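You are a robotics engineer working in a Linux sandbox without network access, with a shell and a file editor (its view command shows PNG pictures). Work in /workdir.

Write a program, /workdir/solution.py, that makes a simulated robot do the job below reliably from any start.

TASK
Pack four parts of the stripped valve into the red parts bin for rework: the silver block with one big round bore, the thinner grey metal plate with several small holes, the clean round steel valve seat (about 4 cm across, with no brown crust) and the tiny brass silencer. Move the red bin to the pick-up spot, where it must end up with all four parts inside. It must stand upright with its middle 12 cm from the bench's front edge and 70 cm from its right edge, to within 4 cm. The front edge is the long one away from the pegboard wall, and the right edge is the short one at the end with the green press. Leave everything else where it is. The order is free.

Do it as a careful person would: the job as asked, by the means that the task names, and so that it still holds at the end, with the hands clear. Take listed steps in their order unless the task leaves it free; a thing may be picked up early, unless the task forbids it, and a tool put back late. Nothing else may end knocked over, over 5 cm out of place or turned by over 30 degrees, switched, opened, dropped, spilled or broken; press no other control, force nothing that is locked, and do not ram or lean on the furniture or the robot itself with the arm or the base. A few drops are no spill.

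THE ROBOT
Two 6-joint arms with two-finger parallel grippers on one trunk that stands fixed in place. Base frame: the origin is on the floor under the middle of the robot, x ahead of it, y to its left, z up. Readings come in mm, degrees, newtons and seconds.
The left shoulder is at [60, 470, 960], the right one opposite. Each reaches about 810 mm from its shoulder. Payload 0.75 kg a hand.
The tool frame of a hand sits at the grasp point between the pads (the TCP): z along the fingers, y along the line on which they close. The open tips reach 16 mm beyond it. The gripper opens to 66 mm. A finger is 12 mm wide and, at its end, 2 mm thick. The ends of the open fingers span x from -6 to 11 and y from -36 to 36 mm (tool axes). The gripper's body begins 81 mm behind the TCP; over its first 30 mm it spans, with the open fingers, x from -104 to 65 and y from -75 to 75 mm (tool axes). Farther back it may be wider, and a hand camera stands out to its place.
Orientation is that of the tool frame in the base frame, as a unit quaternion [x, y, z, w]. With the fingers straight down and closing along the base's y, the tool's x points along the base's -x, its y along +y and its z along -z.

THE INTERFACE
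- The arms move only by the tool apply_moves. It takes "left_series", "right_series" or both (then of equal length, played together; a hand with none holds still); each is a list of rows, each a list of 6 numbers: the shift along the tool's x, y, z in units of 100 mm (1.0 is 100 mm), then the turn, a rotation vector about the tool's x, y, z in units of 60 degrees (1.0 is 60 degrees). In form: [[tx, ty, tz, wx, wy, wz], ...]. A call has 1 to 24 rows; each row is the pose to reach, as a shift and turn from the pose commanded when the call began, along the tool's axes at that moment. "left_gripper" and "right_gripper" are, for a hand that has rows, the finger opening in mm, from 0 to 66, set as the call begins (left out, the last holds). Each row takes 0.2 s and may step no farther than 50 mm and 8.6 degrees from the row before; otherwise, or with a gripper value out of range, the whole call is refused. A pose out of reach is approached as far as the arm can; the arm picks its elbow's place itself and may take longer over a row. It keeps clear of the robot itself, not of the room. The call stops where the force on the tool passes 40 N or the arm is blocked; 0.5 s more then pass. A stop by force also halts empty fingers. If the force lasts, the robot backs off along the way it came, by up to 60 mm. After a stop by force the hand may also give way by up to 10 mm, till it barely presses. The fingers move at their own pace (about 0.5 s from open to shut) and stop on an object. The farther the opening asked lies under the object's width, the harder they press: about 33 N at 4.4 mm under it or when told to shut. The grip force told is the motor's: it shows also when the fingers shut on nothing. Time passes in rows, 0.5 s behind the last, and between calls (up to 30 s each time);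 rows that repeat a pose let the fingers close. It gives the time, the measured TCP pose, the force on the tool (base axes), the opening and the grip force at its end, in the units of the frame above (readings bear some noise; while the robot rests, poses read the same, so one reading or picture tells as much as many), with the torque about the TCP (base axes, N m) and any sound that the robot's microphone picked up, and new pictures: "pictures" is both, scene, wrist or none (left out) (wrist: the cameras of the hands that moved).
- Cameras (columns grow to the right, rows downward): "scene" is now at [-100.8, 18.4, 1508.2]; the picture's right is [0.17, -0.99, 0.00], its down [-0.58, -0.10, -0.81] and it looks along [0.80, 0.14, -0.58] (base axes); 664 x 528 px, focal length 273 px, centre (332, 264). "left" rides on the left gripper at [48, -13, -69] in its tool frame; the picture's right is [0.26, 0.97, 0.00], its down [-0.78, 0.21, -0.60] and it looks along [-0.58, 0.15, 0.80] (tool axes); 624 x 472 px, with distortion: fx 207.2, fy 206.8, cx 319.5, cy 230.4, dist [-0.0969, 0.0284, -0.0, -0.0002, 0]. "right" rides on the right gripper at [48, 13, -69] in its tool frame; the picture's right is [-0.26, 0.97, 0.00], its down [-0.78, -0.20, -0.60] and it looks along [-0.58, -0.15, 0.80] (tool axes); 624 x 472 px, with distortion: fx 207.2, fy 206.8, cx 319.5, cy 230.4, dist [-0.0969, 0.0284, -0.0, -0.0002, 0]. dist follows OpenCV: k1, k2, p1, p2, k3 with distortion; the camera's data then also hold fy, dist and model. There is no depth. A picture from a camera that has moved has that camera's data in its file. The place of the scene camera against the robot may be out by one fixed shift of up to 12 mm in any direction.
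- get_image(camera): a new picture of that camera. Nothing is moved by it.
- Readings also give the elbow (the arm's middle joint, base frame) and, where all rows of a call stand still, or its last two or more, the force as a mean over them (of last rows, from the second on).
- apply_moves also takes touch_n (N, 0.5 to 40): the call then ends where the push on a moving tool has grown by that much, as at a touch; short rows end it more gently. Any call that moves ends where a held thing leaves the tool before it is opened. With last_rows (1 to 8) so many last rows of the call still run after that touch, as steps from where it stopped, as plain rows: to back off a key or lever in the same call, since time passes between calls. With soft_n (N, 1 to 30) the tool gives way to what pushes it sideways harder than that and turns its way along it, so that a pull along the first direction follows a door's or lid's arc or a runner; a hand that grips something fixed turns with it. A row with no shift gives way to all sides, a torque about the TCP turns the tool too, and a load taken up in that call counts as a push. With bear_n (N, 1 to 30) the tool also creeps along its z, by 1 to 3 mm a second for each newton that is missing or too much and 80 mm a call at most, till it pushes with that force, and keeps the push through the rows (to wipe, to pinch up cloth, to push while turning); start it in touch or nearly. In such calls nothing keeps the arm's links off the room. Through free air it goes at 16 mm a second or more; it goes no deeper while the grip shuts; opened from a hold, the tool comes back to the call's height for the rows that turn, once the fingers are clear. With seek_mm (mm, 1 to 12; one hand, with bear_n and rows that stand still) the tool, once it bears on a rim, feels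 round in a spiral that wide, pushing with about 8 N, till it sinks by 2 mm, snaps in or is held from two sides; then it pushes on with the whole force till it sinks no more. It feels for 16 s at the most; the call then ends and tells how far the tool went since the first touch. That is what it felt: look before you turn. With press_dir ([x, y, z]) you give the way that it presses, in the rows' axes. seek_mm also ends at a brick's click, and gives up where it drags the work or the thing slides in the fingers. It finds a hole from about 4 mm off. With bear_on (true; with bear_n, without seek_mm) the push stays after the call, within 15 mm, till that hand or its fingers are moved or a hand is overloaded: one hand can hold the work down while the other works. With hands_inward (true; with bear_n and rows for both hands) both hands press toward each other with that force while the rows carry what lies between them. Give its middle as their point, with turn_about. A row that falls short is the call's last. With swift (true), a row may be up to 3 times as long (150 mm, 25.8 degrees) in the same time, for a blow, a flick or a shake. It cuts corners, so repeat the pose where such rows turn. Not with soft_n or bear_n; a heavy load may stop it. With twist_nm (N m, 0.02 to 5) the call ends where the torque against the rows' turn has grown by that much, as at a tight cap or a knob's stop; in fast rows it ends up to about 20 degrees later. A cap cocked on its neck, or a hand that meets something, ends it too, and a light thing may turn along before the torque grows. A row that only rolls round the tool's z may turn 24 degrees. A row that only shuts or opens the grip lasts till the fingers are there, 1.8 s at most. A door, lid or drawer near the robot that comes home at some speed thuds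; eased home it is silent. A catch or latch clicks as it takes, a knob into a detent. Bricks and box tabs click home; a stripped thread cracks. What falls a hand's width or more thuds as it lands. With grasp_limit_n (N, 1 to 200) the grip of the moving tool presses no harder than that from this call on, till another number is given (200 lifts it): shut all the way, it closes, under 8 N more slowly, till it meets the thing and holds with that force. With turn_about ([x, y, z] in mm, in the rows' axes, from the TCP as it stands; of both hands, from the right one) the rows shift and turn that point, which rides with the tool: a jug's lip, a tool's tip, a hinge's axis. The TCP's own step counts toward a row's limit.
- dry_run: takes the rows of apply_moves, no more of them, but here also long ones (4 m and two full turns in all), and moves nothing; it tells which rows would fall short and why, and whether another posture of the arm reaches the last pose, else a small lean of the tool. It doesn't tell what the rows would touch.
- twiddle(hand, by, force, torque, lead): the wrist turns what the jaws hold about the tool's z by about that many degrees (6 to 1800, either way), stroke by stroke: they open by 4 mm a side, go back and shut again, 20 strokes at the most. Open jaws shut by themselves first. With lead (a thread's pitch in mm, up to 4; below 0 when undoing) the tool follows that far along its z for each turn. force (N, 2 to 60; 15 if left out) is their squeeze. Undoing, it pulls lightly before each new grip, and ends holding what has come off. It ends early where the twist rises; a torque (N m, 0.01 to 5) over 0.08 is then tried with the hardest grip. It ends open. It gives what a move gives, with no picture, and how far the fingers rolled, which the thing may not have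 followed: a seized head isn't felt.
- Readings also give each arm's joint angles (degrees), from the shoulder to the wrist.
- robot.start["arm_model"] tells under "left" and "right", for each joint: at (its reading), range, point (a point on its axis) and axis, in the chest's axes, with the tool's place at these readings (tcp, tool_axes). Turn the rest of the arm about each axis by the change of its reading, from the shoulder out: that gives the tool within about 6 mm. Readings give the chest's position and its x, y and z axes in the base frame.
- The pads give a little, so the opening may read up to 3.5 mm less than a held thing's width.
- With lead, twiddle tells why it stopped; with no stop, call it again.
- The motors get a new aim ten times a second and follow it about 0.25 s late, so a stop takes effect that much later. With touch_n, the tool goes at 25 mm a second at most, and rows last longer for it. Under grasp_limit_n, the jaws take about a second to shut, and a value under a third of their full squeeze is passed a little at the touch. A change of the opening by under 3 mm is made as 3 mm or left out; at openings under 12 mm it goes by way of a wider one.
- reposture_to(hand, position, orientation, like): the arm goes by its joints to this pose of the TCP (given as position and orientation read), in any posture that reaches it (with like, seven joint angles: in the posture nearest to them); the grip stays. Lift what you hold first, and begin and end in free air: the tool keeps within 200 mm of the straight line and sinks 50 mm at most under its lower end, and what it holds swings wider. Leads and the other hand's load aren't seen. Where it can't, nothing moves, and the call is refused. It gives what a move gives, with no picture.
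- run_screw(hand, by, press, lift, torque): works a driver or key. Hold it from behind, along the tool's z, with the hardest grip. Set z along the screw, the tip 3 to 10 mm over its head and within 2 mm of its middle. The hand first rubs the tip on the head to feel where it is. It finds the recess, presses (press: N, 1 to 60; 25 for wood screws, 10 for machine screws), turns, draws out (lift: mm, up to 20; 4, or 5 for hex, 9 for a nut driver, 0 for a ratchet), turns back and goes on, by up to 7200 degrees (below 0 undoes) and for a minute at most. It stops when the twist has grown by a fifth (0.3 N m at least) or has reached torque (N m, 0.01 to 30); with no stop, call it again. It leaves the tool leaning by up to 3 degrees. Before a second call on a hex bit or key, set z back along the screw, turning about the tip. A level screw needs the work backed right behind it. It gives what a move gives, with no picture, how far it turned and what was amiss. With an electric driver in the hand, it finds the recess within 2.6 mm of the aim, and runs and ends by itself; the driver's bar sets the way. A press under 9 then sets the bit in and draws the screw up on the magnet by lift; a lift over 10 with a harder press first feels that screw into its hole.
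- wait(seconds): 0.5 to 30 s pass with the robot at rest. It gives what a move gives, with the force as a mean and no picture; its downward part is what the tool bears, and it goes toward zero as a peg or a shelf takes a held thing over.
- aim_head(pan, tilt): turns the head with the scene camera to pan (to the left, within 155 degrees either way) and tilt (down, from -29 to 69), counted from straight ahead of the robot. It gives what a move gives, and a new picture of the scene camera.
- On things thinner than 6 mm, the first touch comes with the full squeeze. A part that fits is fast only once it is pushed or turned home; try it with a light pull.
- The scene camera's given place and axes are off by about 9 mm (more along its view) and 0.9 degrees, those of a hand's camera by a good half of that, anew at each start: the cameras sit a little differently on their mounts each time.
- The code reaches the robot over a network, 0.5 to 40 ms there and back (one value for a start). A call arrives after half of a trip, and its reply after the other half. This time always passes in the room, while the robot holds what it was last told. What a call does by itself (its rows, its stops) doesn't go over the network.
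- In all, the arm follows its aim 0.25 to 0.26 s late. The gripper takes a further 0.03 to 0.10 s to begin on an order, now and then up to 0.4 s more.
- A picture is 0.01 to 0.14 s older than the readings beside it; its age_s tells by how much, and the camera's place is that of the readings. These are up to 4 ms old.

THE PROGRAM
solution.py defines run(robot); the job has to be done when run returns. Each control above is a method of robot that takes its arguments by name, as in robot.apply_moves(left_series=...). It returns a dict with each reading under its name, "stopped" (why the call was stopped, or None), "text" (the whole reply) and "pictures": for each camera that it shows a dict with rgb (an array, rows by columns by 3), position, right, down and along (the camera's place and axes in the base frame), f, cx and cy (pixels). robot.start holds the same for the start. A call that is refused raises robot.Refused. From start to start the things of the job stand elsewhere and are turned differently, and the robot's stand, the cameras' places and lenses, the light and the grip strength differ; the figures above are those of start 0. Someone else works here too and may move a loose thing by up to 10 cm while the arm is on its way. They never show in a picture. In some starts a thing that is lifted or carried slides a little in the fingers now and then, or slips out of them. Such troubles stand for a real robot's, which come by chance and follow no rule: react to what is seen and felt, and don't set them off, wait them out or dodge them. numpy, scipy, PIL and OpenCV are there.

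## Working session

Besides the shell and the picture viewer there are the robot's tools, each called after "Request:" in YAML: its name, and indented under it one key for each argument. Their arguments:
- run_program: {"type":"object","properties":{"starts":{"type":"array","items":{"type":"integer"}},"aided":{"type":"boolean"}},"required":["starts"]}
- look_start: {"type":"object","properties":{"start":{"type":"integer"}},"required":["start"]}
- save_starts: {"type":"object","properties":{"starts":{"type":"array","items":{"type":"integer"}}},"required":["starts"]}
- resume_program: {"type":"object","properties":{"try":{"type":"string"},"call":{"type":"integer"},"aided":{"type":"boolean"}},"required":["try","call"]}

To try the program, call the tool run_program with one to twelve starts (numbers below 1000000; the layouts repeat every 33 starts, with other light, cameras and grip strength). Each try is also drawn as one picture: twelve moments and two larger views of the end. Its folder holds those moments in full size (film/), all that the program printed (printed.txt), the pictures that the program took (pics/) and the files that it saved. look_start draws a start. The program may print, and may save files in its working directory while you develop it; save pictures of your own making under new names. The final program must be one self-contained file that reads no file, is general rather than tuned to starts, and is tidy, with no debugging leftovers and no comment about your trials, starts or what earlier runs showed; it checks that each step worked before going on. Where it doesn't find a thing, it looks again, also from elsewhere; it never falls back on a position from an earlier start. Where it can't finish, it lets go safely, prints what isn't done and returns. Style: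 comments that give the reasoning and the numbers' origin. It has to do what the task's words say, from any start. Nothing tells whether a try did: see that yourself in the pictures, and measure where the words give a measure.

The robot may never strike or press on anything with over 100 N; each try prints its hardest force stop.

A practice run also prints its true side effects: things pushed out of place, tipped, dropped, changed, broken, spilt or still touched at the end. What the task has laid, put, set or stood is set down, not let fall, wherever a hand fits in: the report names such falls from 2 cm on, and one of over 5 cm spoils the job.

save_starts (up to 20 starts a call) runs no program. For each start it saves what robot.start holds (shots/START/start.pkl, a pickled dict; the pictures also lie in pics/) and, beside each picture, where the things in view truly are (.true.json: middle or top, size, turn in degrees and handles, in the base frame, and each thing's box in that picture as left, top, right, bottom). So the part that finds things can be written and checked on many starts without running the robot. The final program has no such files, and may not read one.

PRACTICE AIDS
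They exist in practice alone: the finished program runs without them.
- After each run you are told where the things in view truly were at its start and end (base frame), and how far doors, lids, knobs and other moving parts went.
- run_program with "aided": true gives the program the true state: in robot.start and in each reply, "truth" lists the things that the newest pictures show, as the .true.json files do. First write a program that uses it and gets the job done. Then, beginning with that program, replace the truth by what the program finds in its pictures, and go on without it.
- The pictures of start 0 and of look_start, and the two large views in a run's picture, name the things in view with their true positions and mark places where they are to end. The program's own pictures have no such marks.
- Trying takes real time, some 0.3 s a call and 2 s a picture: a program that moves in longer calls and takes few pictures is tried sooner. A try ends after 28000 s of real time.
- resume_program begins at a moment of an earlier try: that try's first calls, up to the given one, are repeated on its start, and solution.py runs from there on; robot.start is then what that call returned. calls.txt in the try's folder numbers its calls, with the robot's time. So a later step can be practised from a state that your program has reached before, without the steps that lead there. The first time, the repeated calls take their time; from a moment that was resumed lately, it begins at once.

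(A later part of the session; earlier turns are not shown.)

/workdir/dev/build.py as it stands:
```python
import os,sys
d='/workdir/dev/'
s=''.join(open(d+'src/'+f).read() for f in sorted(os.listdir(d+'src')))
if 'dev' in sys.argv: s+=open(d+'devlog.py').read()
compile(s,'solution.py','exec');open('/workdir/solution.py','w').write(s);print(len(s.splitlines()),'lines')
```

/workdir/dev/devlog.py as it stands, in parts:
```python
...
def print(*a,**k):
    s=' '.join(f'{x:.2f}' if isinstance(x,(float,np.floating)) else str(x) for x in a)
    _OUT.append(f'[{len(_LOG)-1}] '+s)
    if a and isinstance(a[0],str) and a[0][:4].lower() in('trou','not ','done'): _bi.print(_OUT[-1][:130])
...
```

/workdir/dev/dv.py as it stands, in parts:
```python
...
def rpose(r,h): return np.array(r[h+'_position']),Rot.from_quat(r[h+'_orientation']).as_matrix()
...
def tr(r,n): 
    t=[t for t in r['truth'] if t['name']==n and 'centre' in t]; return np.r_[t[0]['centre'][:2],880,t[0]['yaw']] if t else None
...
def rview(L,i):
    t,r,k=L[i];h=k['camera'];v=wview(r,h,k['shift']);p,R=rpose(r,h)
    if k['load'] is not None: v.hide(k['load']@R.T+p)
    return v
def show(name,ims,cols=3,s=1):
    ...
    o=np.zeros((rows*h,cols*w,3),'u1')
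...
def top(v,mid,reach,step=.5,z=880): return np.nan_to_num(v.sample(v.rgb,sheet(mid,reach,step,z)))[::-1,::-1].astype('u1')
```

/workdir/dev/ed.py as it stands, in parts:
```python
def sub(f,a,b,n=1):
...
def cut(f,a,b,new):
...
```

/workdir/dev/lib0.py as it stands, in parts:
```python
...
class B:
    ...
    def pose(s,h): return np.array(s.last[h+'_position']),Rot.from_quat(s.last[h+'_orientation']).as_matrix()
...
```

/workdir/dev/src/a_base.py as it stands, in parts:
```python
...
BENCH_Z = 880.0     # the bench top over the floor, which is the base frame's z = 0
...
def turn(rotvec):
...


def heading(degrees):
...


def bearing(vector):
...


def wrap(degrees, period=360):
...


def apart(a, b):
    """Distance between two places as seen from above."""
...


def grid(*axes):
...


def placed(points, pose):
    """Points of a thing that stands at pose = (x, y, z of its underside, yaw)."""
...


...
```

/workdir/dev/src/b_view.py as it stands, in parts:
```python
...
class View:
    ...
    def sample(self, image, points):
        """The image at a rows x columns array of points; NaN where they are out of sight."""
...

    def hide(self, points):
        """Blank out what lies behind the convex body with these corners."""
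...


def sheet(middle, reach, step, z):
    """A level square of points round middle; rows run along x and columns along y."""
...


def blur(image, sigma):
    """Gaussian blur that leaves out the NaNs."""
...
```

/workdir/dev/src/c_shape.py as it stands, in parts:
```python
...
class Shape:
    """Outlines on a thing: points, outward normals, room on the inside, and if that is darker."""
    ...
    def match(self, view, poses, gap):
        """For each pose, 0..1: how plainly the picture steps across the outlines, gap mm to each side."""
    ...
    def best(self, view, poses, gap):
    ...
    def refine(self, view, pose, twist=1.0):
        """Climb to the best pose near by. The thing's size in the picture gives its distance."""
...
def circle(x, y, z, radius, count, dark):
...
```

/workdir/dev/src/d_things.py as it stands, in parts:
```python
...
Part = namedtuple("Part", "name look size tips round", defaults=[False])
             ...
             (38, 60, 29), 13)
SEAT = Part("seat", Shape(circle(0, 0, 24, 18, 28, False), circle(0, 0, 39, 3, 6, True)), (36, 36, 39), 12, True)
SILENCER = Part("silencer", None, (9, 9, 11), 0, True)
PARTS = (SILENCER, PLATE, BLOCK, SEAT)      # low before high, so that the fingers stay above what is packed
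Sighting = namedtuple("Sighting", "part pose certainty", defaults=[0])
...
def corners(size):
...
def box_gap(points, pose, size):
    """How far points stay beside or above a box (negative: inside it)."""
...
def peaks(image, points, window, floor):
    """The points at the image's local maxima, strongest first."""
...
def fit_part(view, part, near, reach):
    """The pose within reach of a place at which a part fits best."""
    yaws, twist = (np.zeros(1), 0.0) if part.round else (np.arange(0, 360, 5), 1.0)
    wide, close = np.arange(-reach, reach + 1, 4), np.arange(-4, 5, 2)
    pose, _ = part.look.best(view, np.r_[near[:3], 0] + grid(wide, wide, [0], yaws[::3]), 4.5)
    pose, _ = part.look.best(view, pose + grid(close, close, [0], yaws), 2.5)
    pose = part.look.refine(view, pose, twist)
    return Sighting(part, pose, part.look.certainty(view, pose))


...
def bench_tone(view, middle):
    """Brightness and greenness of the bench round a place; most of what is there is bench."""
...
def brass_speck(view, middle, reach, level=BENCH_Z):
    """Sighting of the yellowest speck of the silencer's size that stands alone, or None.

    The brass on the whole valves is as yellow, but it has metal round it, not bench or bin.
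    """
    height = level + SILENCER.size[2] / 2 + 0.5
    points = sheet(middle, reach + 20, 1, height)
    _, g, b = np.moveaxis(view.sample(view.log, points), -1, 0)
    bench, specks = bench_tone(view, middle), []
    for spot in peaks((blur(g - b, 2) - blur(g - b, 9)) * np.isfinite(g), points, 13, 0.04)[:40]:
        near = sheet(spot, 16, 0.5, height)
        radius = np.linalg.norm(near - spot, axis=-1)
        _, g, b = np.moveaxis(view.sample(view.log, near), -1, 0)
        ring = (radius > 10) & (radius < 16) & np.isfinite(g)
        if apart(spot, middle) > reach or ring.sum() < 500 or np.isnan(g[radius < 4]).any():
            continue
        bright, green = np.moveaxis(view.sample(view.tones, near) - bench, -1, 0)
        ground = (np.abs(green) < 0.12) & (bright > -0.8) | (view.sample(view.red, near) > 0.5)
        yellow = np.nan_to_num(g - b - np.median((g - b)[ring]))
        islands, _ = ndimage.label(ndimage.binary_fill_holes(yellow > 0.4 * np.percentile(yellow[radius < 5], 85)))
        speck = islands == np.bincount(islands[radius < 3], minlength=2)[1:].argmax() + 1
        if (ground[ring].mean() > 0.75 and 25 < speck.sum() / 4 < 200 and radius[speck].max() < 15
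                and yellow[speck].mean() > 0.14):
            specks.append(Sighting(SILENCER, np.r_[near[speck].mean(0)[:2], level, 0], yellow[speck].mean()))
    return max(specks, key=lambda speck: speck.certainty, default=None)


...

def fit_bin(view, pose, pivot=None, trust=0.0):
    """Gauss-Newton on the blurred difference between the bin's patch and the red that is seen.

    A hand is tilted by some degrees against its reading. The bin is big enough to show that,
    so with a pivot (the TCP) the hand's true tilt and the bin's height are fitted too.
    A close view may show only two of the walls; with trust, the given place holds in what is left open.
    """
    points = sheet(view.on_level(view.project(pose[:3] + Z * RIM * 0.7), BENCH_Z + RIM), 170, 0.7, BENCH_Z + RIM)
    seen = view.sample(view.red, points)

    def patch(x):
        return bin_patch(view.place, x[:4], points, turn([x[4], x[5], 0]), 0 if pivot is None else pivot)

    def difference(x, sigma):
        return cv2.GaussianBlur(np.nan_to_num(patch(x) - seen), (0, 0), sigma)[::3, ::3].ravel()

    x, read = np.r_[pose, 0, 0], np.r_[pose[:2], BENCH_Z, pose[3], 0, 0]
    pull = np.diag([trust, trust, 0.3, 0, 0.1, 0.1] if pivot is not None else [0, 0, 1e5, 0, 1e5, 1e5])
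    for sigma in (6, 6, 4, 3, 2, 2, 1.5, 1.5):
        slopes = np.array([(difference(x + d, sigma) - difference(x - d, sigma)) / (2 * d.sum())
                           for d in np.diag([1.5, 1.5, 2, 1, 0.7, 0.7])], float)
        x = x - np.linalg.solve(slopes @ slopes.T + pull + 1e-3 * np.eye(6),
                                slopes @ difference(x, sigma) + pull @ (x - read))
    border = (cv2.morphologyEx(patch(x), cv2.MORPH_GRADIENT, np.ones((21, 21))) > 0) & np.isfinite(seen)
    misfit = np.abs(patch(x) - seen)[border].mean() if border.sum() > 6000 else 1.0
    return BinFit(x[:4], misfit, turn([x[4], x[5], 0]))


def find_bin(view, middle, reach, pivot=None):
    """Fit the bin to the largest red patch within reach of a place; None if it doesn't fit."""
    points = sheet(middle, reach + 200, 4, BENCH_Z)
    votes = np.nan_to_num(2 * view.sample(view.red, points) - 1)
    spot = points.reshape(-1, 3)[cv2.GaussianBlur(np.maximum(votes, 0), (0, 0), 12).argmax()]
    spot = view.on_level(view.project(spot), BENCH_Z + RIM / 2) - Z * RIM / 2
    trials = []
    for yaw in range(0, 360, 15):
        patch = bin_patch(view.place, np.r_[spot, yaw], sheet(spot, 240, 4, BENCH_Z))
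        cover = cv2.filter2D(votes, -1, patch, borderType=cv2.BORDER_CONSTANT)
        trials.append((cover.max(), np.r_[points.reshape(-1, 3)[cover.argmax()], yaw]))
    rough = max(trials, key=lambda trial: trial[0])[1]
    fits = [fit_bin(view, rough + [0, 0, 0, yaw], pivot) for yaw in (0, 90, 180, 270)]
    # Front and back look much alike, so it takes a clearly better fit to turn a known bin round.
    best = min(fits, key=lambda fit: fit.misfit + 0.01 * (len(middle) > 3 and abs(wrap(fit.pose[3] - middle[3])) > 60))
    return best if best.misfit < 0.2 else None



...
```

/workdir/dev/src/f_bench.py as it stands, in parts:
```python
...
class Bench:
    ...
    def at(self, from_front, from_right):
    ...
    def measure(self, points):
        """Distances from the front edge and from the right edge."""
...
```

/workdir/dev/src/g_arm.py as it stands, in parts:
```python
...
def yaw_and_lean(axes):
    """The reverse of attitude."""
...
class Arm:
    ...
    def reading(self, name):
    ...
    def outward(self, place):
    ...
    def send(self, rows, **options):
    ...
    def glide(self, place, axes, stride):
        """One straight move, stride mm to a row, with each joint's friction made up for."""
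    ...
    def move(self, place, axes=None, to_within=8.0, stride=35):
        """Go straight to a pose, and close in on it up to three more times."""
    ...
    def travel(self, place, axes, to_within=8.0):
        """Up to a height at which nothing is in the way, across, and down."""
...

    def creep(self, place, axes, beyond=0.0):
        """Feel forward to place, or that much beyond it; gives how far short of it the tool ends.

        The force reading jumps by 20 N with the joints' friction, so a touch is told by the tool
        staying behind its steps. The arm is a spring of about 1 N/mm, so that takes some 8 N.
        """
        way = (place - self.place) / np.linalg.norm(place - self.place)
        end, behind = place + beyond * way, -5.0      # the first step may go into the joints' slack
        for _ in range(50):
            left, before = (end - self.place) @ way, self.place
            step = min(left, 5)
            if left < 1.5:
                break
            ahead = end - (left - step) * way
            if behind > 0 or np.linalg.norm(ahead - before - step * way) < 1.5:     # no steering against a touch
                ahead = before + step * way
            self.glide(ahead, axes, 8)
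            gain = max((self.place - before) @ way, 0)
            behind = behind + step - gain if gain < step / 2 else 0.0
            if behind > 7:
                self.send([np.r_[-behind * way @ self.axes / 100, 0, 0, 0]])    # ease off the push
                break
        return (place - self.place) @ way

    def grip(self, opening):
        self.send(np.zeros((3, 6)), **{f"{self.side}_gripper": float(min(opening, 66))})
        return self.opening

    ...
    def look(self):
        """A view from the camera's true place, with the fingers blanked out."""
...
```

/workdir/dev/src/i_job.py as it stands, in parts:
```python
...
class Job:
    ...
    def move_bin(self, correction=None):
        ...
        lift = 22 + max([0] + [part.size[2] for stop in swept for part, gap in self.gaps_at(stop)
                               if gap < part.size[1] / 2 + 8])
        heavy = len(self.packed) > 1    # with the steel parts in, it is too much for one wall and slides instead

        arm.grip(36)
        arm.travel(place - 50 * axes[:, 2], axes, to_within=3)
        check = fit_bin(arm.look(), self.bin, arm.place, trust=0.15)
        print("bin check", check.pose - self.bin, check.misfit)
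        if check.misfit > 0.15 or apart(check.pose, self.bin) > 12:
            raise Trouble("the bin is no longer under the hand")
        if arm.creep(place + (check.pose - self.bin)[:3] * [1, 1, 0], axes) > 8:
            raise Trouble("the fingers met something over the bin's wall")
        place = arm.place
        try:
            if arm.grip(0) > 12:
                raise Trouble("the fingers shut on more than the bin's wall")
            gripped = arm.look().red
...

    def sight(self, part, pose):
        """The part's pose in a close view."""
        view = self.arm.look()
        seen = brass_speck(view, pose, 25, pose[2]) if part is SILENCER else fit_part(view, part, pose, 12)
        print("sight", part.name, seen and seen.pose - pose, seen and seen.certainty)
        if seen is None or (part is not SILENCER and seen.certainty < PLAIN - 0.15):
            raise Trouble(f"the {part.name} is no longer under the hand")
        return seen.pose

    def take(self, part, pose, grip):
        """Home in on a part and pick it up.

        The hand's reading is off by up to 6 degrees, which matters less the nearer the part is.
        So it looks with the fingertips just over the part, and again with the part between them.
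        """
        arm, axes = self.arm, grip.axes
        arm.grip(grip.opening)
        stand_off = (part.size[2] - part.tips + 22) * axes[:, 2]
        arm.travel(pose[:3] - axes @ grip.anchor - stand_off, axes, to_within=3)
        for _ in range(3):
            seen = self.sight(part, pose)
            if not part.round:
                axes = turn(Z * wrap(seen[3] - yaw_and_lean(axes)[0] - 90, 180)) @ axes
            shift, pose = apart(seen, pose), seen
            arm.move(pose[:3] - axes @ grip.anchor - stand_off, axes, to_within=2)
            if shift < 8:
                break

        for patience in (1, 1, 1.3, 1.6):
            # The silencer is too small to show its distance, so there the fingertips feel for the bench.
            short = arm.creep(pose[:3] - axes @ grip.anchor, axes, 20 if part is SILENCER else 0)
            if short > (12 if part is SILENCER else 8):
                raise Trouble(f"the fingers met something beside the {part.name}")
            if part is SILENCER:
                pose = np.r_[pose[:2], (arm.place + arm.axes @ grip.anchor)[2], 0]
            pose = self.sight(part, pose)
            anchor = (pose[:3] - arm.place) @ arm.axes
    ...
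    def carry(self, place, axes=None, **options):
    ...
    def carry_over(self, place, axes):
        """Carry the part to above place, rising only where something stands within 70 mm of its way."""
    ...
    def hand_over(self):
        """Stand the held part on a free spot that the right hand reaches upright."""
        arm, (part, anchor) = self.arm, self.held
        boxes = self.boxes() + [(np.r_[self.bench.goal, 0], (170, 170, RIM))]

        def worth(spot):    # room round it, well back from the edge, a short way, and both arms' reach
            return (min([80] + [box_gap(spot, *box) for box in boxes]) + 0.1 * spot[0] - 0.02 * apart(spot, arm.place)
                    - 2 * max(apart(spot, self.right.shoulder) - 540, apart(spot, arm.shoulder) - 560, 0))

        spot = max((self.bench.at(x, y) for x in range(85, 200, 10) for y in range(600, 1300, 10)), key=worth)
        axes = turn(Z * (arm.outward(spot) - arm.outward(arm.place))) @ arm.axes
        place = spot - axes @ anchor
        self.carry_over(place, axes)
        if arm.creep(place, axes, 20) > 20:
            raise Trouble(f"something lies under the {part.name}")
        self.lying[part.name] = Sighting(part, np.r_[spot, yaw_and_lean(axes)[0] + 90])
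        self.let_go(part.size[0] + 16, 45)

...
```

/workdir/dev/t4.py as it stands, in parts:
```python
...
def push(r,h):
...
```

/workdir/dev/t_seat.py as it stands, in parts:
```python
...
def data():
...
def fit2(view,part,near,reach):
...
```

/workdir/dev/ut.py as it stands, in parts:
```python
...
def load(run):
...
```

View /workdir/v/a.png

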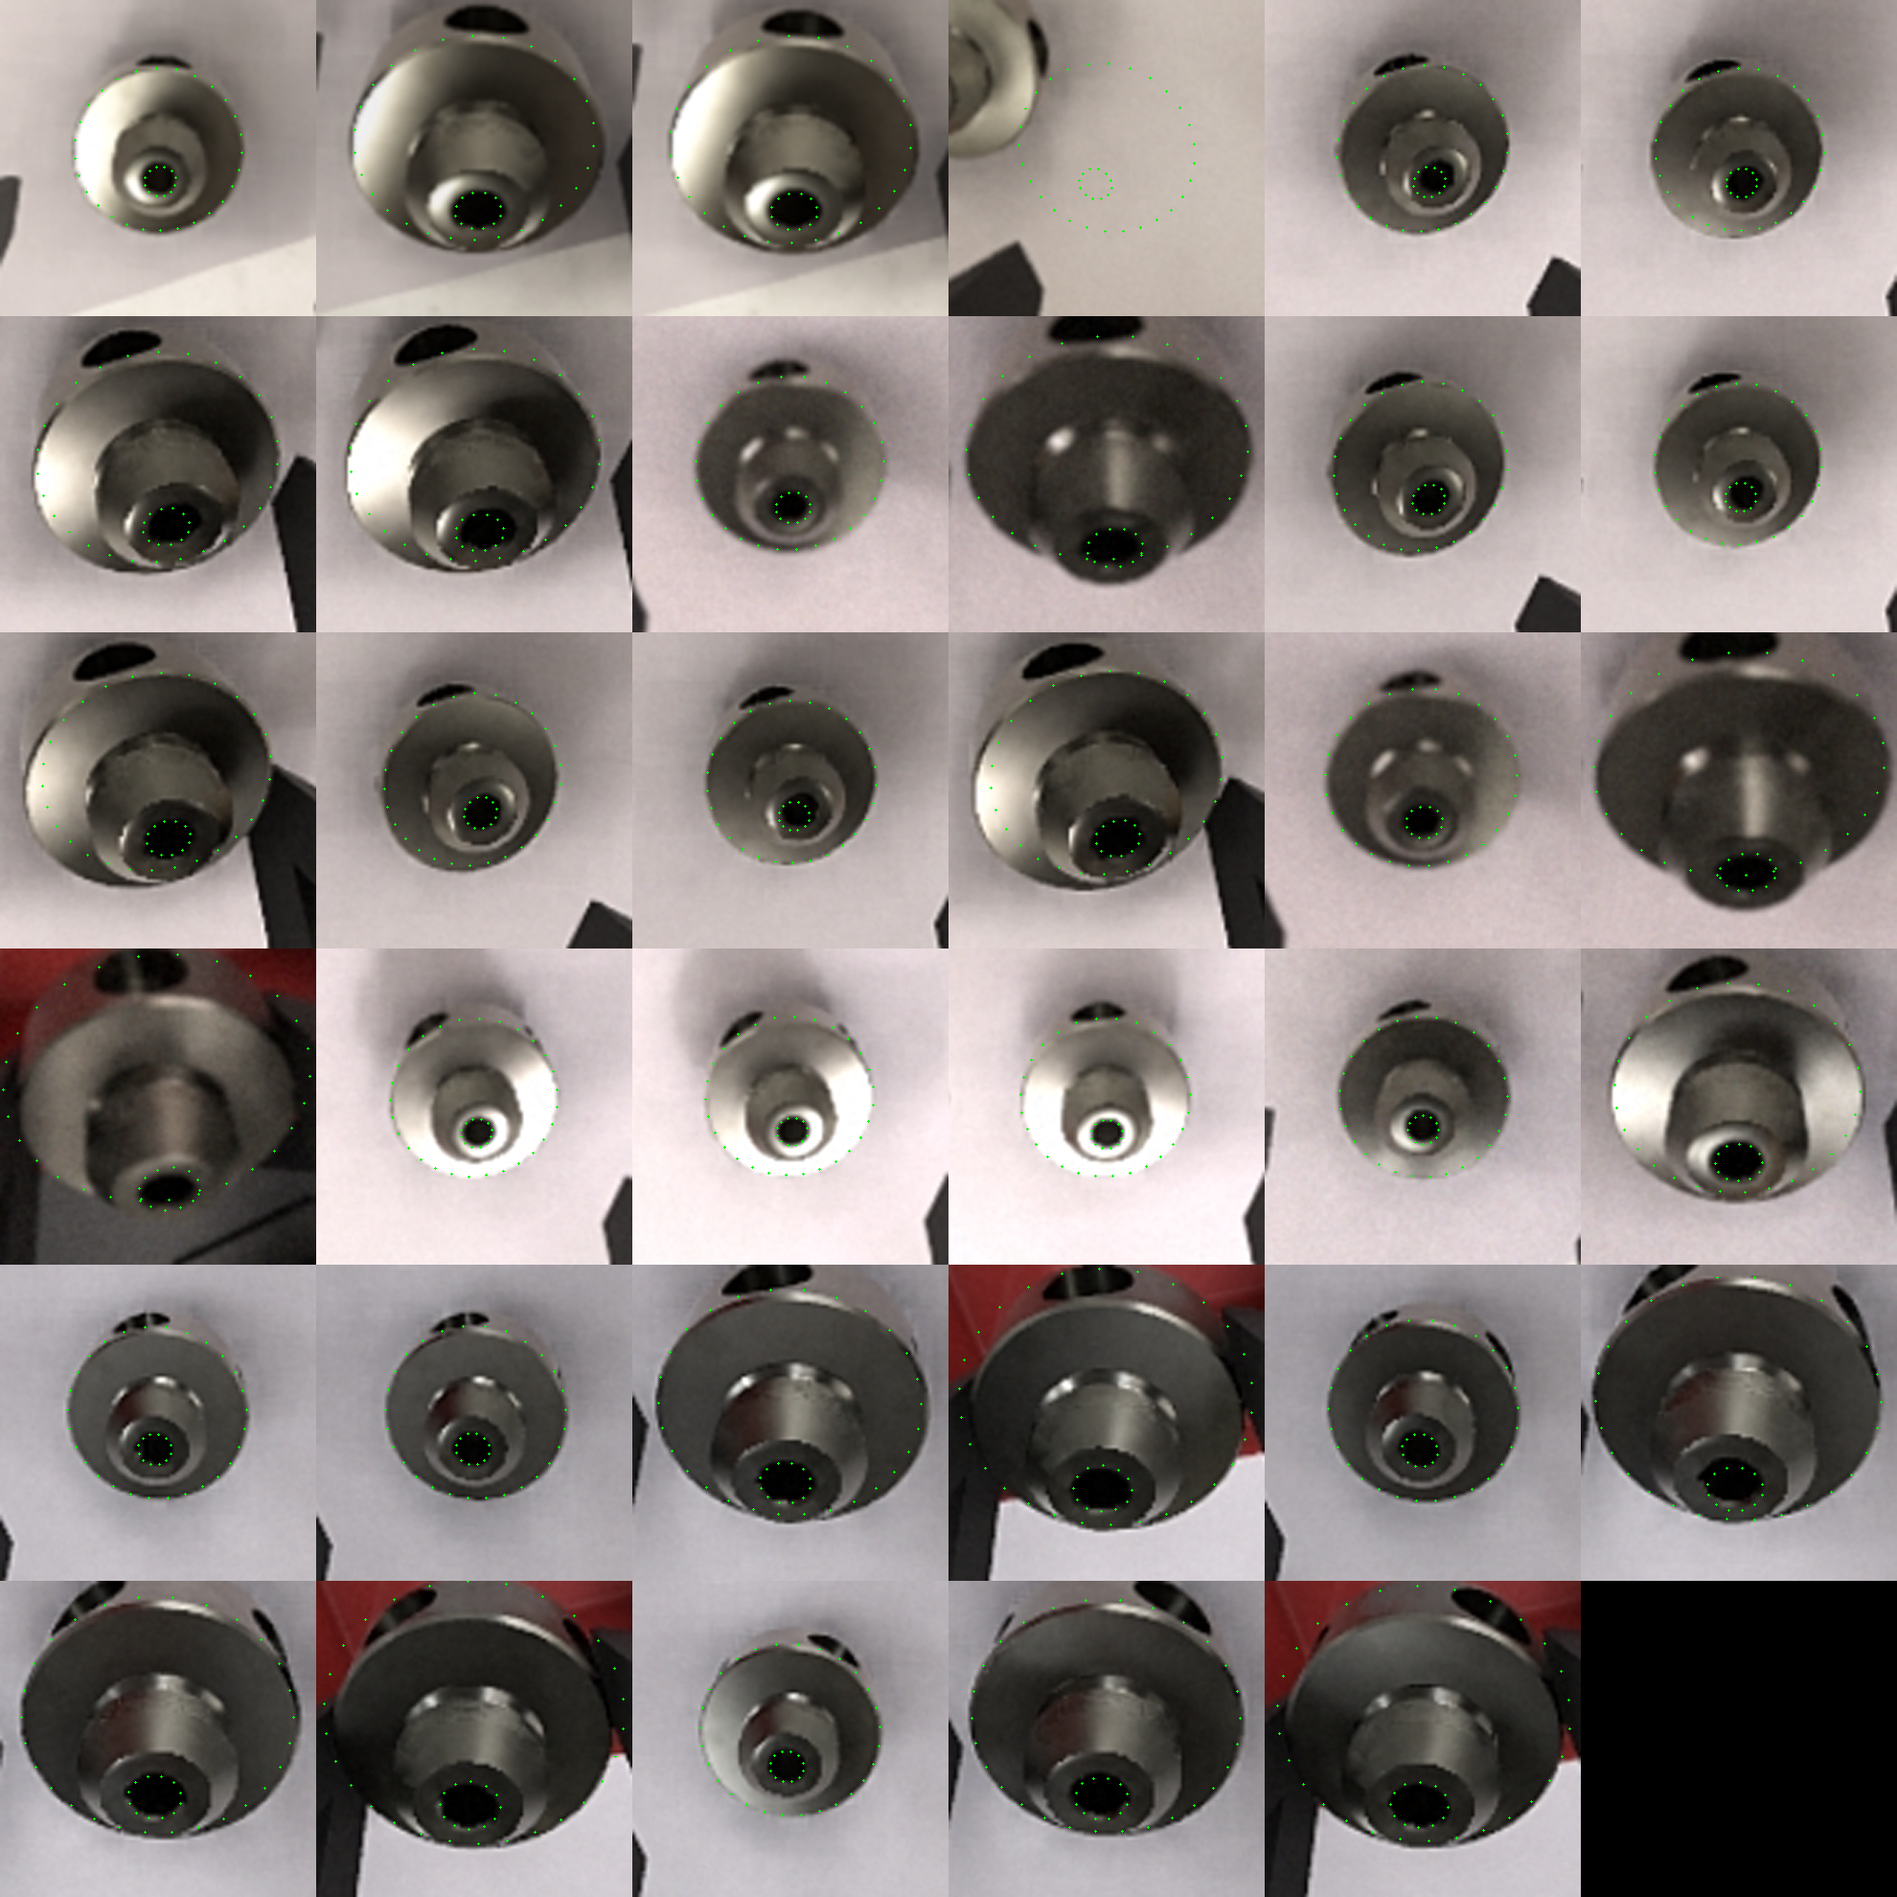

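```bash
cd /workdir/dev; cat > t_seat2.py <<'E'
from t_seat import *
D=[d for d in data() if d[1]!=488]
for zd,rh in [(23,3),(24,3),(25,3),(26,3),(27,3),(25,2.7),(25,3.3),(26,3.3)]:
    S2=SEAT._replace(look=Shape(circle(0,0,zd,18,28,False),circle(0,0,39,rh,10,True)));sc=[];dz=[]
    for run,i,kind,v,near in D:
        b=fit2(v,S2,near,12);px=np.linalg.norm(b.pose[:3]-v.place)/207
        sc.append((S2.look.match(v,b.pose[None],px)[0],b.certainty));dz.append(b.pose[2]-near[2])
    print(zd,rh,np.mean(sc,0).round(3).tolist(),np.min(sc,0).round(3).tolist(),'%.1f %.1f'%(np.mean(dz),np.std(dz)))
E
python t_seat2.py
```

```text
23 3 [0.616, 0.858] [0.483, 0.607] 0.3 2.8
24 3 [0.642, 0.871] [0.472, 0.56] 0.4 2.5
25 3 [0.665, 0.885] [0.457, 0.619] -0.5 1.7
26 3 [0.683, 0.901] [0.522, 0.631] -1.5 1.4
27 3 [0.677, 0.897] [0.415, 0.49] -2.6 1.5
25 2.7 [0.656, 0.889] [0.478, 0.631] -0.3 2.0
25 3.3 [0.657, 0.883] [0.42, 0.595] -0.9 1.7
26 3.3 [0.68, 0.889] [0.401, 0.433] -2.0 1.8
```

```bash
cd /workdir/dev; cat > e.py <<'E'
from ed import *
sub('d_things','SEAT = Part("seat", Shape(circle(0, 0, 24, 18, 28, False), circle(0, 0, 39, 3, 6, True))','SEAT = Part("seat", Shape(circle(0, 0, 25, 18, 28, False), circle(0, 0, 38, 3, 10, True))')
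cut('d_things','    yaws, twist = (np.zeros(1)','    return Sighting(part, pose, part.look.certainty','''    pose = np.r_[near[:3], 0]
    if part.round:      # with no yaw to search, the grid can be fine enough to hit the seat's small hole
        fine = np.arange(-reach, reach + 1, 1.5)
        pose, _ = part.look.best(view, pose + grid(fine, fine, [-5, 0, 5], [0]), 2)
    else:
        wide, close = np.arange(-reach, reach + 1, 4), np.arange(-4, 5, 2)
        pose, _ = part.look.best(view, pose + grid(wide, wide, [0], range(0, 360, 15)), 4.5)
        pose, _ = part.look.best(view, pose + grid(close, close, [0], range(0, 360, 5)), 2.5)
    pose = part.look.refine(view, pose, twist=0 if part.round else 1)
''')
E
cat ed.py; python e.py; sed -n '/^def fit_part/,/^def colo/p' src/d_things.py
cat > t1.py <<'E'
from dv import *
L=load('014_start2');ims=[]
for i,(t,r,k) in enumerate(L[:70]):
    if t.endswith('view_of/look'):
        v=rview(L,i);p,R=rpose(r,k['camera']);mid=p+R[:,2]*(880-p[2])/R[2,2]
        s=brass_speck(v,mid,170);print(i,t,mid,s and (s.pose,round(s.certainty,2)))
        if s and s.pose[0]>500: ims.append(top(v,s.pose,40,.2,886))
show('a',ims,4)
L=load('014_start4')
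import re
src=open('src/d_things.py').read()
for run,i in [('014_start4',238),('014_start4',523),('014_start2',297),('014_start2',409),('014_start4',398)]:
    L=load(run);v=rview(L,i);r,k=L[i][1:];p,R=rpose(r,'right');part={q.name:q for q in PARTS}[k['held'][0]]
    v.hide(placed(corners(np.add(part.size,4)),np.r_[p+R@k['held'][1],yaw_and_lean(R)[0]+90]))
    g=dict(globals());exec(src[src.index('def fit_bin'):src.index('def find_bin')].replace('    misfit =','    print(border.sum(),np.abs(patch(x) - seen)[border].mean(),np.isfinite(seen).mean())\n    misfit ='),g)
    print(g['fit_bin'](v,k['bin'],p,.15).pose-k['bin'])
    for d in ([40,0,0,0],[0,40,0,0],[-40,0,0,0],[0,-40,0,0]): print('   ',d,g['fit_bin'](v,k['bin']+d,p,.15).pose-k['bin'])
E
python t1.py
```

```text
def sub(f,a,b,n=1):
    s=open('/workdir/dev/src/'+f).read();assert a in s,(f,a);open('/workdir/dev/src/'+f,'w').write(s.replace(a,b) if n==0 else s.replace(a,b,n))
def cut(f,a,b,new):
    s=open('/workdir/dev/src/'+f).read();i=s.index(a);j=s.index(b,i) if b else len(s);open('/workdir/dev/src/'+f,'w').write(s[:i]+new+s[j:])
def fit_part(view, part, near, reach):
    """The pose within reach of a place at which a part fits best."""
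    yaws, twist = (np.zeros(1), 0.0) if part.round else (np.arange(0, 360, 5), 1.0)
    wide, close = np.arange(-reach, reach + 1, 4), np.arange(-4, 5, 2)
    pose, _ = part.look.best(view, np.r_[near[:3], 0] + grid(wide, wide, [0], yaws[::3]), 4.5)
    pose, _ = part.look.best(view, pose + grid(close, close, [0], yaws), 2.5)
    pose = part.look.refine(view, pose, twist)
    return Sighting(part, pose, part.look.certainty(view, pose))


def coloured_share(view, part, pose):
14 search/view_of/look [339.1 117.3 880. ] None
16 search/view_of/look [483.2 116.2 880. ] None
18 search/view_of/look [338.3 275.1 880. ] None
22 search/view_of/look [339.1 -44.3 880. ] (array([ 452.1, -122.5,  880. ,    0. ]), np.float32(0.35))
24 move_bin/inspect_bin/view_of/look [384.3 -14.  880. ] (array([ 457.7, -127.8,  880. ,    0. ]), np.float32(0.27))
64 move_bin/inspect_bin/view_of/look [ 322.7 -284.5  880. ] None
66 fetch/view_of/look [ 458.1 -127.8  880. ] (array([ 575.5, -200.2,  880. ,    0. ]), np.float32(0.31))
68 fetch/view_of/look [ 575.5 -200.7  880. ] None
5226 0.02148992 0.2843879259093726
[-0.1 -0.7 -0.9 -0.1]
5046 0.24348794 0.32394621556780184
    [40, 0, 0, 0] [33.1  0.7 -2.4 10.8]
4442 0.22991644 0.24517959767085917
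    [0, 40, 0, 0] [-3.9 29.1  1.6  6. ]
4166 0.114862114 0.24341714136333165
    [-40, 0, 0, 0] [-36.8  -0.2   0.3  -5.3]
5595 0.16134164 0.3098465651075815
    [0, -40, 0, 0] [ -5.  -29.4  -2.2   0.5]
5605 0.015911255 0.2525793843208851
[ 0.8 -0.2 -2.1 -0.4]
6529 0.4765856 0.2691118991099174
    [40, 0, 0, 0] [ 39.1  -3.1 -10.3  16.5]
6270 0.033336084 0.29545176646189003
    [0, 40, 0, 0] [ 2.9 39.1 -1.9 -0.5]
4914 0.45258138 0.2282380918248169
    [-40, 0, 0, 0] [-26.1  -3.2  -1.2   8.3]
5952 0.047976155 0.21567742833169595
    [0, -40, 0, 0] [  1.9 -31.3   0.7  -1. ]
5994 0.026892686 0.2694492113218844
[-1.5 -1.2 -0.4  0.2]
6683 0.30628926 0.3096441777804013
    [40, 0, 0, 0] [31.9  3.6 -3.3 10.9]
4905 0.1854879 0.23402299626005085
    [0, 40, 0, 0] [-2.5 28.6  2.   0.4]
4199 0.16366547 0.23516564137808904
    [-40, 0, 0, 0] [-36.4   0.3   2.4  -8.8]
6723 0.068883166 0.30171734079917695
    [0, -40, 0, 0] [ -0.8 -36.   -2.5  -2.9]
6137 0.028336776 0.27124961525325825
[-0.1 -0.5 -0.8 -0.2]
6490 0.2932457 0.3119252516138281
    [40, 0, 0, 0] [31.8  3.8 -3.8 11.9]
5395 0.16647327 0.23567160969603954
    [0, 40, 0, 0] [-2.9 27.4  0.8  1.9]
4000 0.18230361 0.23650645742065785
    [-40, 0, 0, 0] [-37.4  -0.6   1.   -9.1]
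6956 0.11254876 0.30361050558884173
    [0, -40, 0, 0] [ -1.8 -34.7  -2.8  -2.6]
10656 0.032350074 0.3370381457947708
[ 2.1  0.1 -0.  -0.5]
7740 0.2988577 0.38922877779136394
    [40, 0, 0, 0] [35.4  1.8 -0.3 12. ]
9146 0.19895202 0.3168542263111958
    [0, 40, 0, 0] [ 4.3 34.2 -5.5  0.3]
9589 0.37480003 0.2908811859897373
    [-40, 0, 0, 0] [-34.    2.8   0.6 -10.3]
10057 0.15334536 0.33752724850212296
    [0, -40, 0, 0] [ -1.5 -24.4  -0.5  -0.6]Traceback (most recent call last):
  File "/workdir/dev/e.py", line 2, in <module>
    sub('d_things','SEAT = Part("seat", Shape(circle(0, 0, 24, 18, 28, False), circle(0, 0, 39, 3, 6, True))','SEAT = Part("seat", Shape(circle(0, 0, 25, 18, 28, False), circle(0, 0, 38, 3, 10, True))')
    ~~~^^^^^^^^^^^^^^^^^^^^^^^^^^^^^^^^^^^^^^^^^^^^^^^^^^^^^^^^^^^^^^^^^^^^^^^^^^^^^^^^^^^^^^^^^^^^^^^^^^^^^^^^^^^^^^^^^^^^^^^^^^^^^^^^^^^^^^^^^^^^^^^^^^^^^^^^^^^^^^^^^^^^^^^^^^^^^^^^^^^^^^^^^^^^^^^^^^^
  File "/workdir/dev/ed.py", line 2, in sub
    s=open('/workdir/dev/src/'+f).read();assert a in s,(f,a);open('/workdir/dev/src/'+f,'w').write(s.replace(a,b) if n==0 else s.replace(a,b,n))
      ~~~~^^^^^^^^^^^^^^^^^^^^^^^
FileNotFoundError: [Errno 2] No such file or directory: '/workdir/dev/src/d_things'
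```

View /workdir/v/a.png

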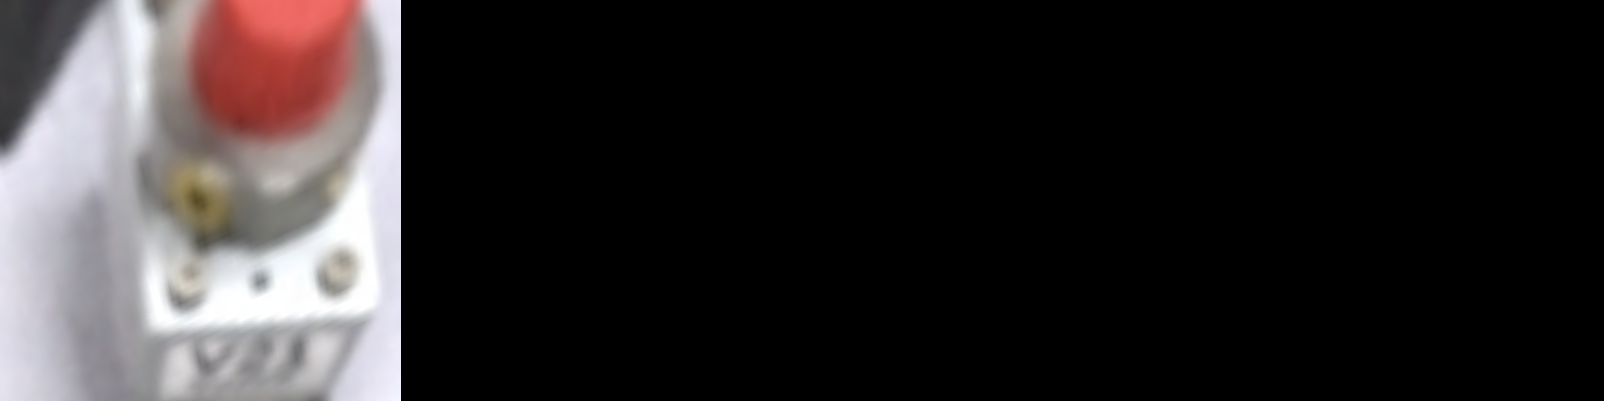

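```bash
cd /workdir/dev; sed -i "s#'/workdir/dev/src/'+f#'/workdir/dev/src/'+f.removesuffix('.py')+'.py'#g" ed.py; python e.py; cat > t_speck.py <<'E'
from dv import *
import pickle
def cands(view,middle,reach,level=BENCH_Z):
    height = level + SILENCER.size[2] / 2 + 0.5
    points = sheet(middle, reach + 20, 1, height)
    _, g, b = np.moveaxis(view.sample(view.log, points), -1, 0)
    bench, specks = bench_tone(view, middle), []
    for spot in peaks((blur(g - b, 2) - blur(g - b, 9)) * np.isfinite(g), points, 13, 0.04)[:40]:
        near = sheet(spot, 16, 0.5, height)
        radius = np.linalg.norm(near - spot, axis=-1)
        _, g, b = np.moveaxis(view.sample(view.log, near), -1, 0)
        ring = (radius > 10) & (radius < 16) & np.isfinite(g)
        if apart(spot, middle) > reach or ring.sum() < 500 or np.isnan(g[radius < 4]).any():
            continue
        bright, green = np.moveaxis(view.sample(view.tones, near) - bench, -1, 0)
        red=view.sample(view.red, near) > 0.5
        ground = (np.abs(green) < 0.12) & (bright > -0.8)
        yellow = np.nan_to_num(g - b - np.median((g - b)[ring]))
        islands, _ = ndimage.label(ndimage.binary_fill_holes(yellow > 0.4 * np.percentile(yellow[radius < 5], 85)))
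        speck = islands == np.bincount(islands[radius < 3], minlength=2)[1:].argmax() + 1
        slope=np.hypot(*np.gradient(blur(bright,2),0.5))
        if 25 < speck.sum() / 4 < 200 and radius[speck].max() < 15 and yellow[speck].mean() > 0.12:
            specks.append((near[speck].mean(0),yellow[speck].mean(),(ground|red)[ring].mean(),red[ring].mean(),*[np.mean(slope[ring]<t) for t in(.02,.035)],speck.sum()/4,np.linalg.norm(spot-view.place)))
    return specks
rows=[];ims=[]
for d in sorted(glob.glob('/workdir/runs/*/log.pkl')):
    run=d.split('/')[-2]
    if int(run[:3])<int(sys.argv[1]): continue
    L=load(run);s=int(run.split('start')[1]);known=[]
    for i,(t,r,k) in enumerate(L):
        if 'truth' in r and tr(r,'brass silencer') is not None: known.append(tr(r,'brass silencer'))
        if t.endswith('view_of/look') and k.get('camera')=='right':
            v=rview(L,i);p,R=rpose(r,'right');mid=p+R[:,2]*(880-p[2])/R[2,2]
            for c in cands(v,mid,170):
                true=any(apart(c[0],q)<28 for q in known)
                if true or c[2]>.5: rows.append((true,run,i,*c))
for r in sorted(rows,key=lambda r:(r[0],r[8])):
    if (r[0] and (r[8]<.93 or r[4]<.25)) or (not r[0] and r[5]>.62): print(r[:3],r[3][:2],' '.join('%.2f'%x for x in r[4:]))
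print(len(rows),sum(r[0] for r in rows))
E
python t_speck.py 6
```

```text
(False, '014_start2', 66) [ 575.5 -200.2] 0.31 0.79 0.03 0.09 0.33 113.75 289.16
(False, '013_start1', 481) [ 662.6 -282.1] 0.14 0.65 0.01 0.46 0.58 91.50 312.29
(True, '013_start1', 518) [ 333.3 -266.3] 0.21 0.90 0.90 0.24 0.33 105.50 269.99
(True, '013_start1', 477) [ 335.8 -254.9] 0.42 1.00 1.00 0.20 0.46 83.25 253.85
(True, '013_start1', 552) [ 341.1 -257.6] 0.34 0.97 0.95 0.18 0.46 73.50 251.08
(True, '013_start1', 530) [ 344.9 -254.5] 0.38 0.94 0.87 0.28 0.49 66.50 250.14
(True, '013_start1', 568) [ 344.4 -254.4] 0.39 0.94 0.86 0.25 0.50 70.25 257.46
(True, '013_start1', 379) [ 344.  -254.4] 0.38 0.94 0.85 0.27 0.52 74.50 256.90
(True, '013_start1', 492) [ 344.2 -253.3] 0.36 0.94 0.86 0.29 0.54 75.25 261.98
(True, '013_start1', 514) [ 344.8 -259.5] 0.35 0.91 0.80 0.33 0.56 74.50 270.04
(True, '013_start1', 475) [ 349.5 -244. ] 0.41 0.91 0.81 0.36 0.56 72.00 276.35
(True, '013_start1', 554) [ 356.5 -243.7] 0.32 0.89 0.69 0.47 0.60 46.00 308.24
(True, '014_start1', 348) [ 355.6 -254.6] 0.38 0.97 0.96 0.42 0.66 70.25 254.68
(True, '014_start1', 476) [ 354.7 -254.2] 0.38 0.96 0.95 0.38 0.70 77.50 255.64
(True, '014_start2', 522) [ 397.3 -234.5] 0.36 0.85 0.71 0.50 0.71 116.25 269.12
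(True, '014_start4', 555) [ 337.5 -186.1] 0.41 0.93 0.89 0.51 0.72 87.75 266.39
(True, '013_start1', 516) [ 342.7 -246. ] 0.43 0.92 0.89 0.48 0.73 88.25 267.10
(True, '014_start4', 616) [ 337.1 -185.7] 0.44 0.91 0.86 0.51 0.73 79.50 266.41
(True, '014_start1', 20) [ 530.6 -209.6] 0.37 0.85 0.00 0.52 0.75 78.75 266.19
(True, '014_start4', 425) [ 336.8 -185.9] 0.38 0.95 0.92 0.49 0.76 88.50 268.02
(True, '013_start1', 287) [ 342.7 -253.7] 0.39 1.00 1.00 0.57 0.79 65.25 256.43
(True, '013_start1', 20) [ 530.9 -209.9] 0.38 1.00 0.00 0.57 0.84 75.25 267.26
(True, '013_start1', 33) [ 532.2 -218. ] 0.31 1.00 0.00 0.64 0.86 68.25 308.71
(True, '014_start2', 24) [ 457.7 -127.8] 0.27 1.00 0.00 0.80 0.90 82.75 275.63
(True, '014_start2', 22) [ 452.1 -122.5] 0.35 1.00 0.00 0.78 0.91 82.50 305.99
(True, '014_start5', 26) [ 374.2 -263.6] 0.24 1.00 0.00 0.96 1.00 77.25 303.04
65 55
```

```bash
cd /workdir/dev; cat > e.py <<'E'
from ed import *
sub('d_things','''    The brass on the whole valves is as yellow, but it has metal round it, not bench or bin.''','''    The brass on the whole valves is as yellow, but it has metal and edges round it, not smooth bench or bin.''')
sub('d_things','''        ground = (np.abs(green) < 0.12) & (bright > -0.8) | (view.sample(view.red, near) > 0.5)
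''','''        smooth = np.hypot(*np.gradient(blur(bright, 2), 0.5)) < 0.04
        ground = smooth & (np.abs(green) < 0.12) & (bright > -0.8) | (view.sample(view.red, near) > 0.5)
''')
sub('d_things','ground[ring].mean() > 0.75','ground[ring].mean() > 0.55')
sub('d_things','return max(specks, key=lambda speck: speck.certainty, default=None)','return max(specks, key=lambda speck: speck.certainty - apart(speck.pose, middle) / 1000, default=None)')
sub('d_things','border.sum() > 6000','border.sum() > 2500')
sub('i_job','misfit > 0.15','misfit > 0.11',0)

cut('g_arm','    def creep(','    def grip(','''    def push(self):
        """The shoulder's downward torque in N m; friction alone gives up to 3.

        Along the arm the force reading jumps by 30 N with the elbow's friction. That has no lever here.
        """
        wrist = self.wrist(self.place, self.axes)
        return np.cross(wrist / 1000, self.reading("force")) @ heading(bearing(wrist) - 90)

    def creep(self, place, axes, beyond=0.0):
        """Feel down to place, or that much beyond it; gives how far short of it the tool ends.

        At a touch the tool stays behind its steps while the shoulder pushes, by then with some 10 N.
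        """
        way = (place - self.place) / np.linalg.norm(place - self.place)
        end, behind = place + beyond * way, 0.0
        for _ in range(50):
            left, before = (end - self.place) @ way, self.place
            step = min(left, 5)
            if left < 1.5:
                break
            ahead = end - (left - step) * way
            if behind > 0 or np.linalg.norm(ahead - before - step * way) < 1.5:     # no steering against a touch
                ahead = before + step * way
            self.glide(ahead, axes, 8)
            gain = max((self.place - before) @ way, 0)
            behind = behind + step - gain if gain < step / 2 else 0.0
            if behind > 3 and self.push() > 5 or behind > 22:
                self.send([np.r_[-min(behind, 8) * way @ self.axes / 100, 0, 0, 0]])    # ease off the push
                break
        return (place - self.place) @ way

''')

cut('i_job','''        def worth(spot):''','''        axes = turn(Z * (arm.outward(spot)''','''        def worth(spot):    # room round it, back from the edge, a short way, and neither arm stretched
            stretch = max(apart(spot, self.right.shoulder), apart(spot, arm.shoulder), 530) - 530
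            return (min([80] + [box_gap(spot, *box) for box in boxes]) + 0.5 * min(self.bench.measure(spot)[0], 110)
                    - 0.02 * apart(spot, arm.place) - 1.5 * stretch)

        spot = max((self.bench.at(x, y) for x in range(65, 200, 10) for y in range(600, 1300, 10)), key=worth)
''')
sub('i_job','''        self.carry_over(place, axes)
        if arm.creep''','''        self.carry_over(place, axes)
        self.carry(place + 15 * Z, axes, to_within=6)
        if arm.creep''')
sub('i_job','''    def sight(self, part, pose):''','''    def sight(self, part, pose, reach=12):''')
sub('i_job','''brass_speck(view, pose, 25, pose[2]) if part is SILENCER else fit_part(view, part, pose, 12)''','''brass_speck(view, pose, 2 * reach, pose[2]) if part is SILENCER else fit_part(view, part, pose, reach)''')
cut('i_job','''        So it looks with the fingertips just''','''        for patience in''','''        So it looks from ever nearer, and last with the part between the fingertips.
        """
        arm, axes = self.arm, grip.axes
        arm.grip(grip.opening)
        high, low = (part.size[2] - part.tips + clearance for clearance in (60, 22))
        arm.travel(pose[:3] - axes @ (grip.anchor + high * Z), axes, to_within=5)
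        for reach in (20, 12, 12, 12):
            seen = self.sight(part, pose, reach)
            if not part.round:
                axes = turn(Z * wrap(seen[3] - yaw_and_lean(axes)[0] - 90, 180)) @ axes
            shift, pose = apart(seen, pose), seen
            arm.move(pose[:3] - axes @ (grip.anchor + low * Z), axes, to_within=2.5)
            if reach < 20 and shift < 8:
                break

''')
E
python e.py; python build.py dev
```

```text
1351 lines
```

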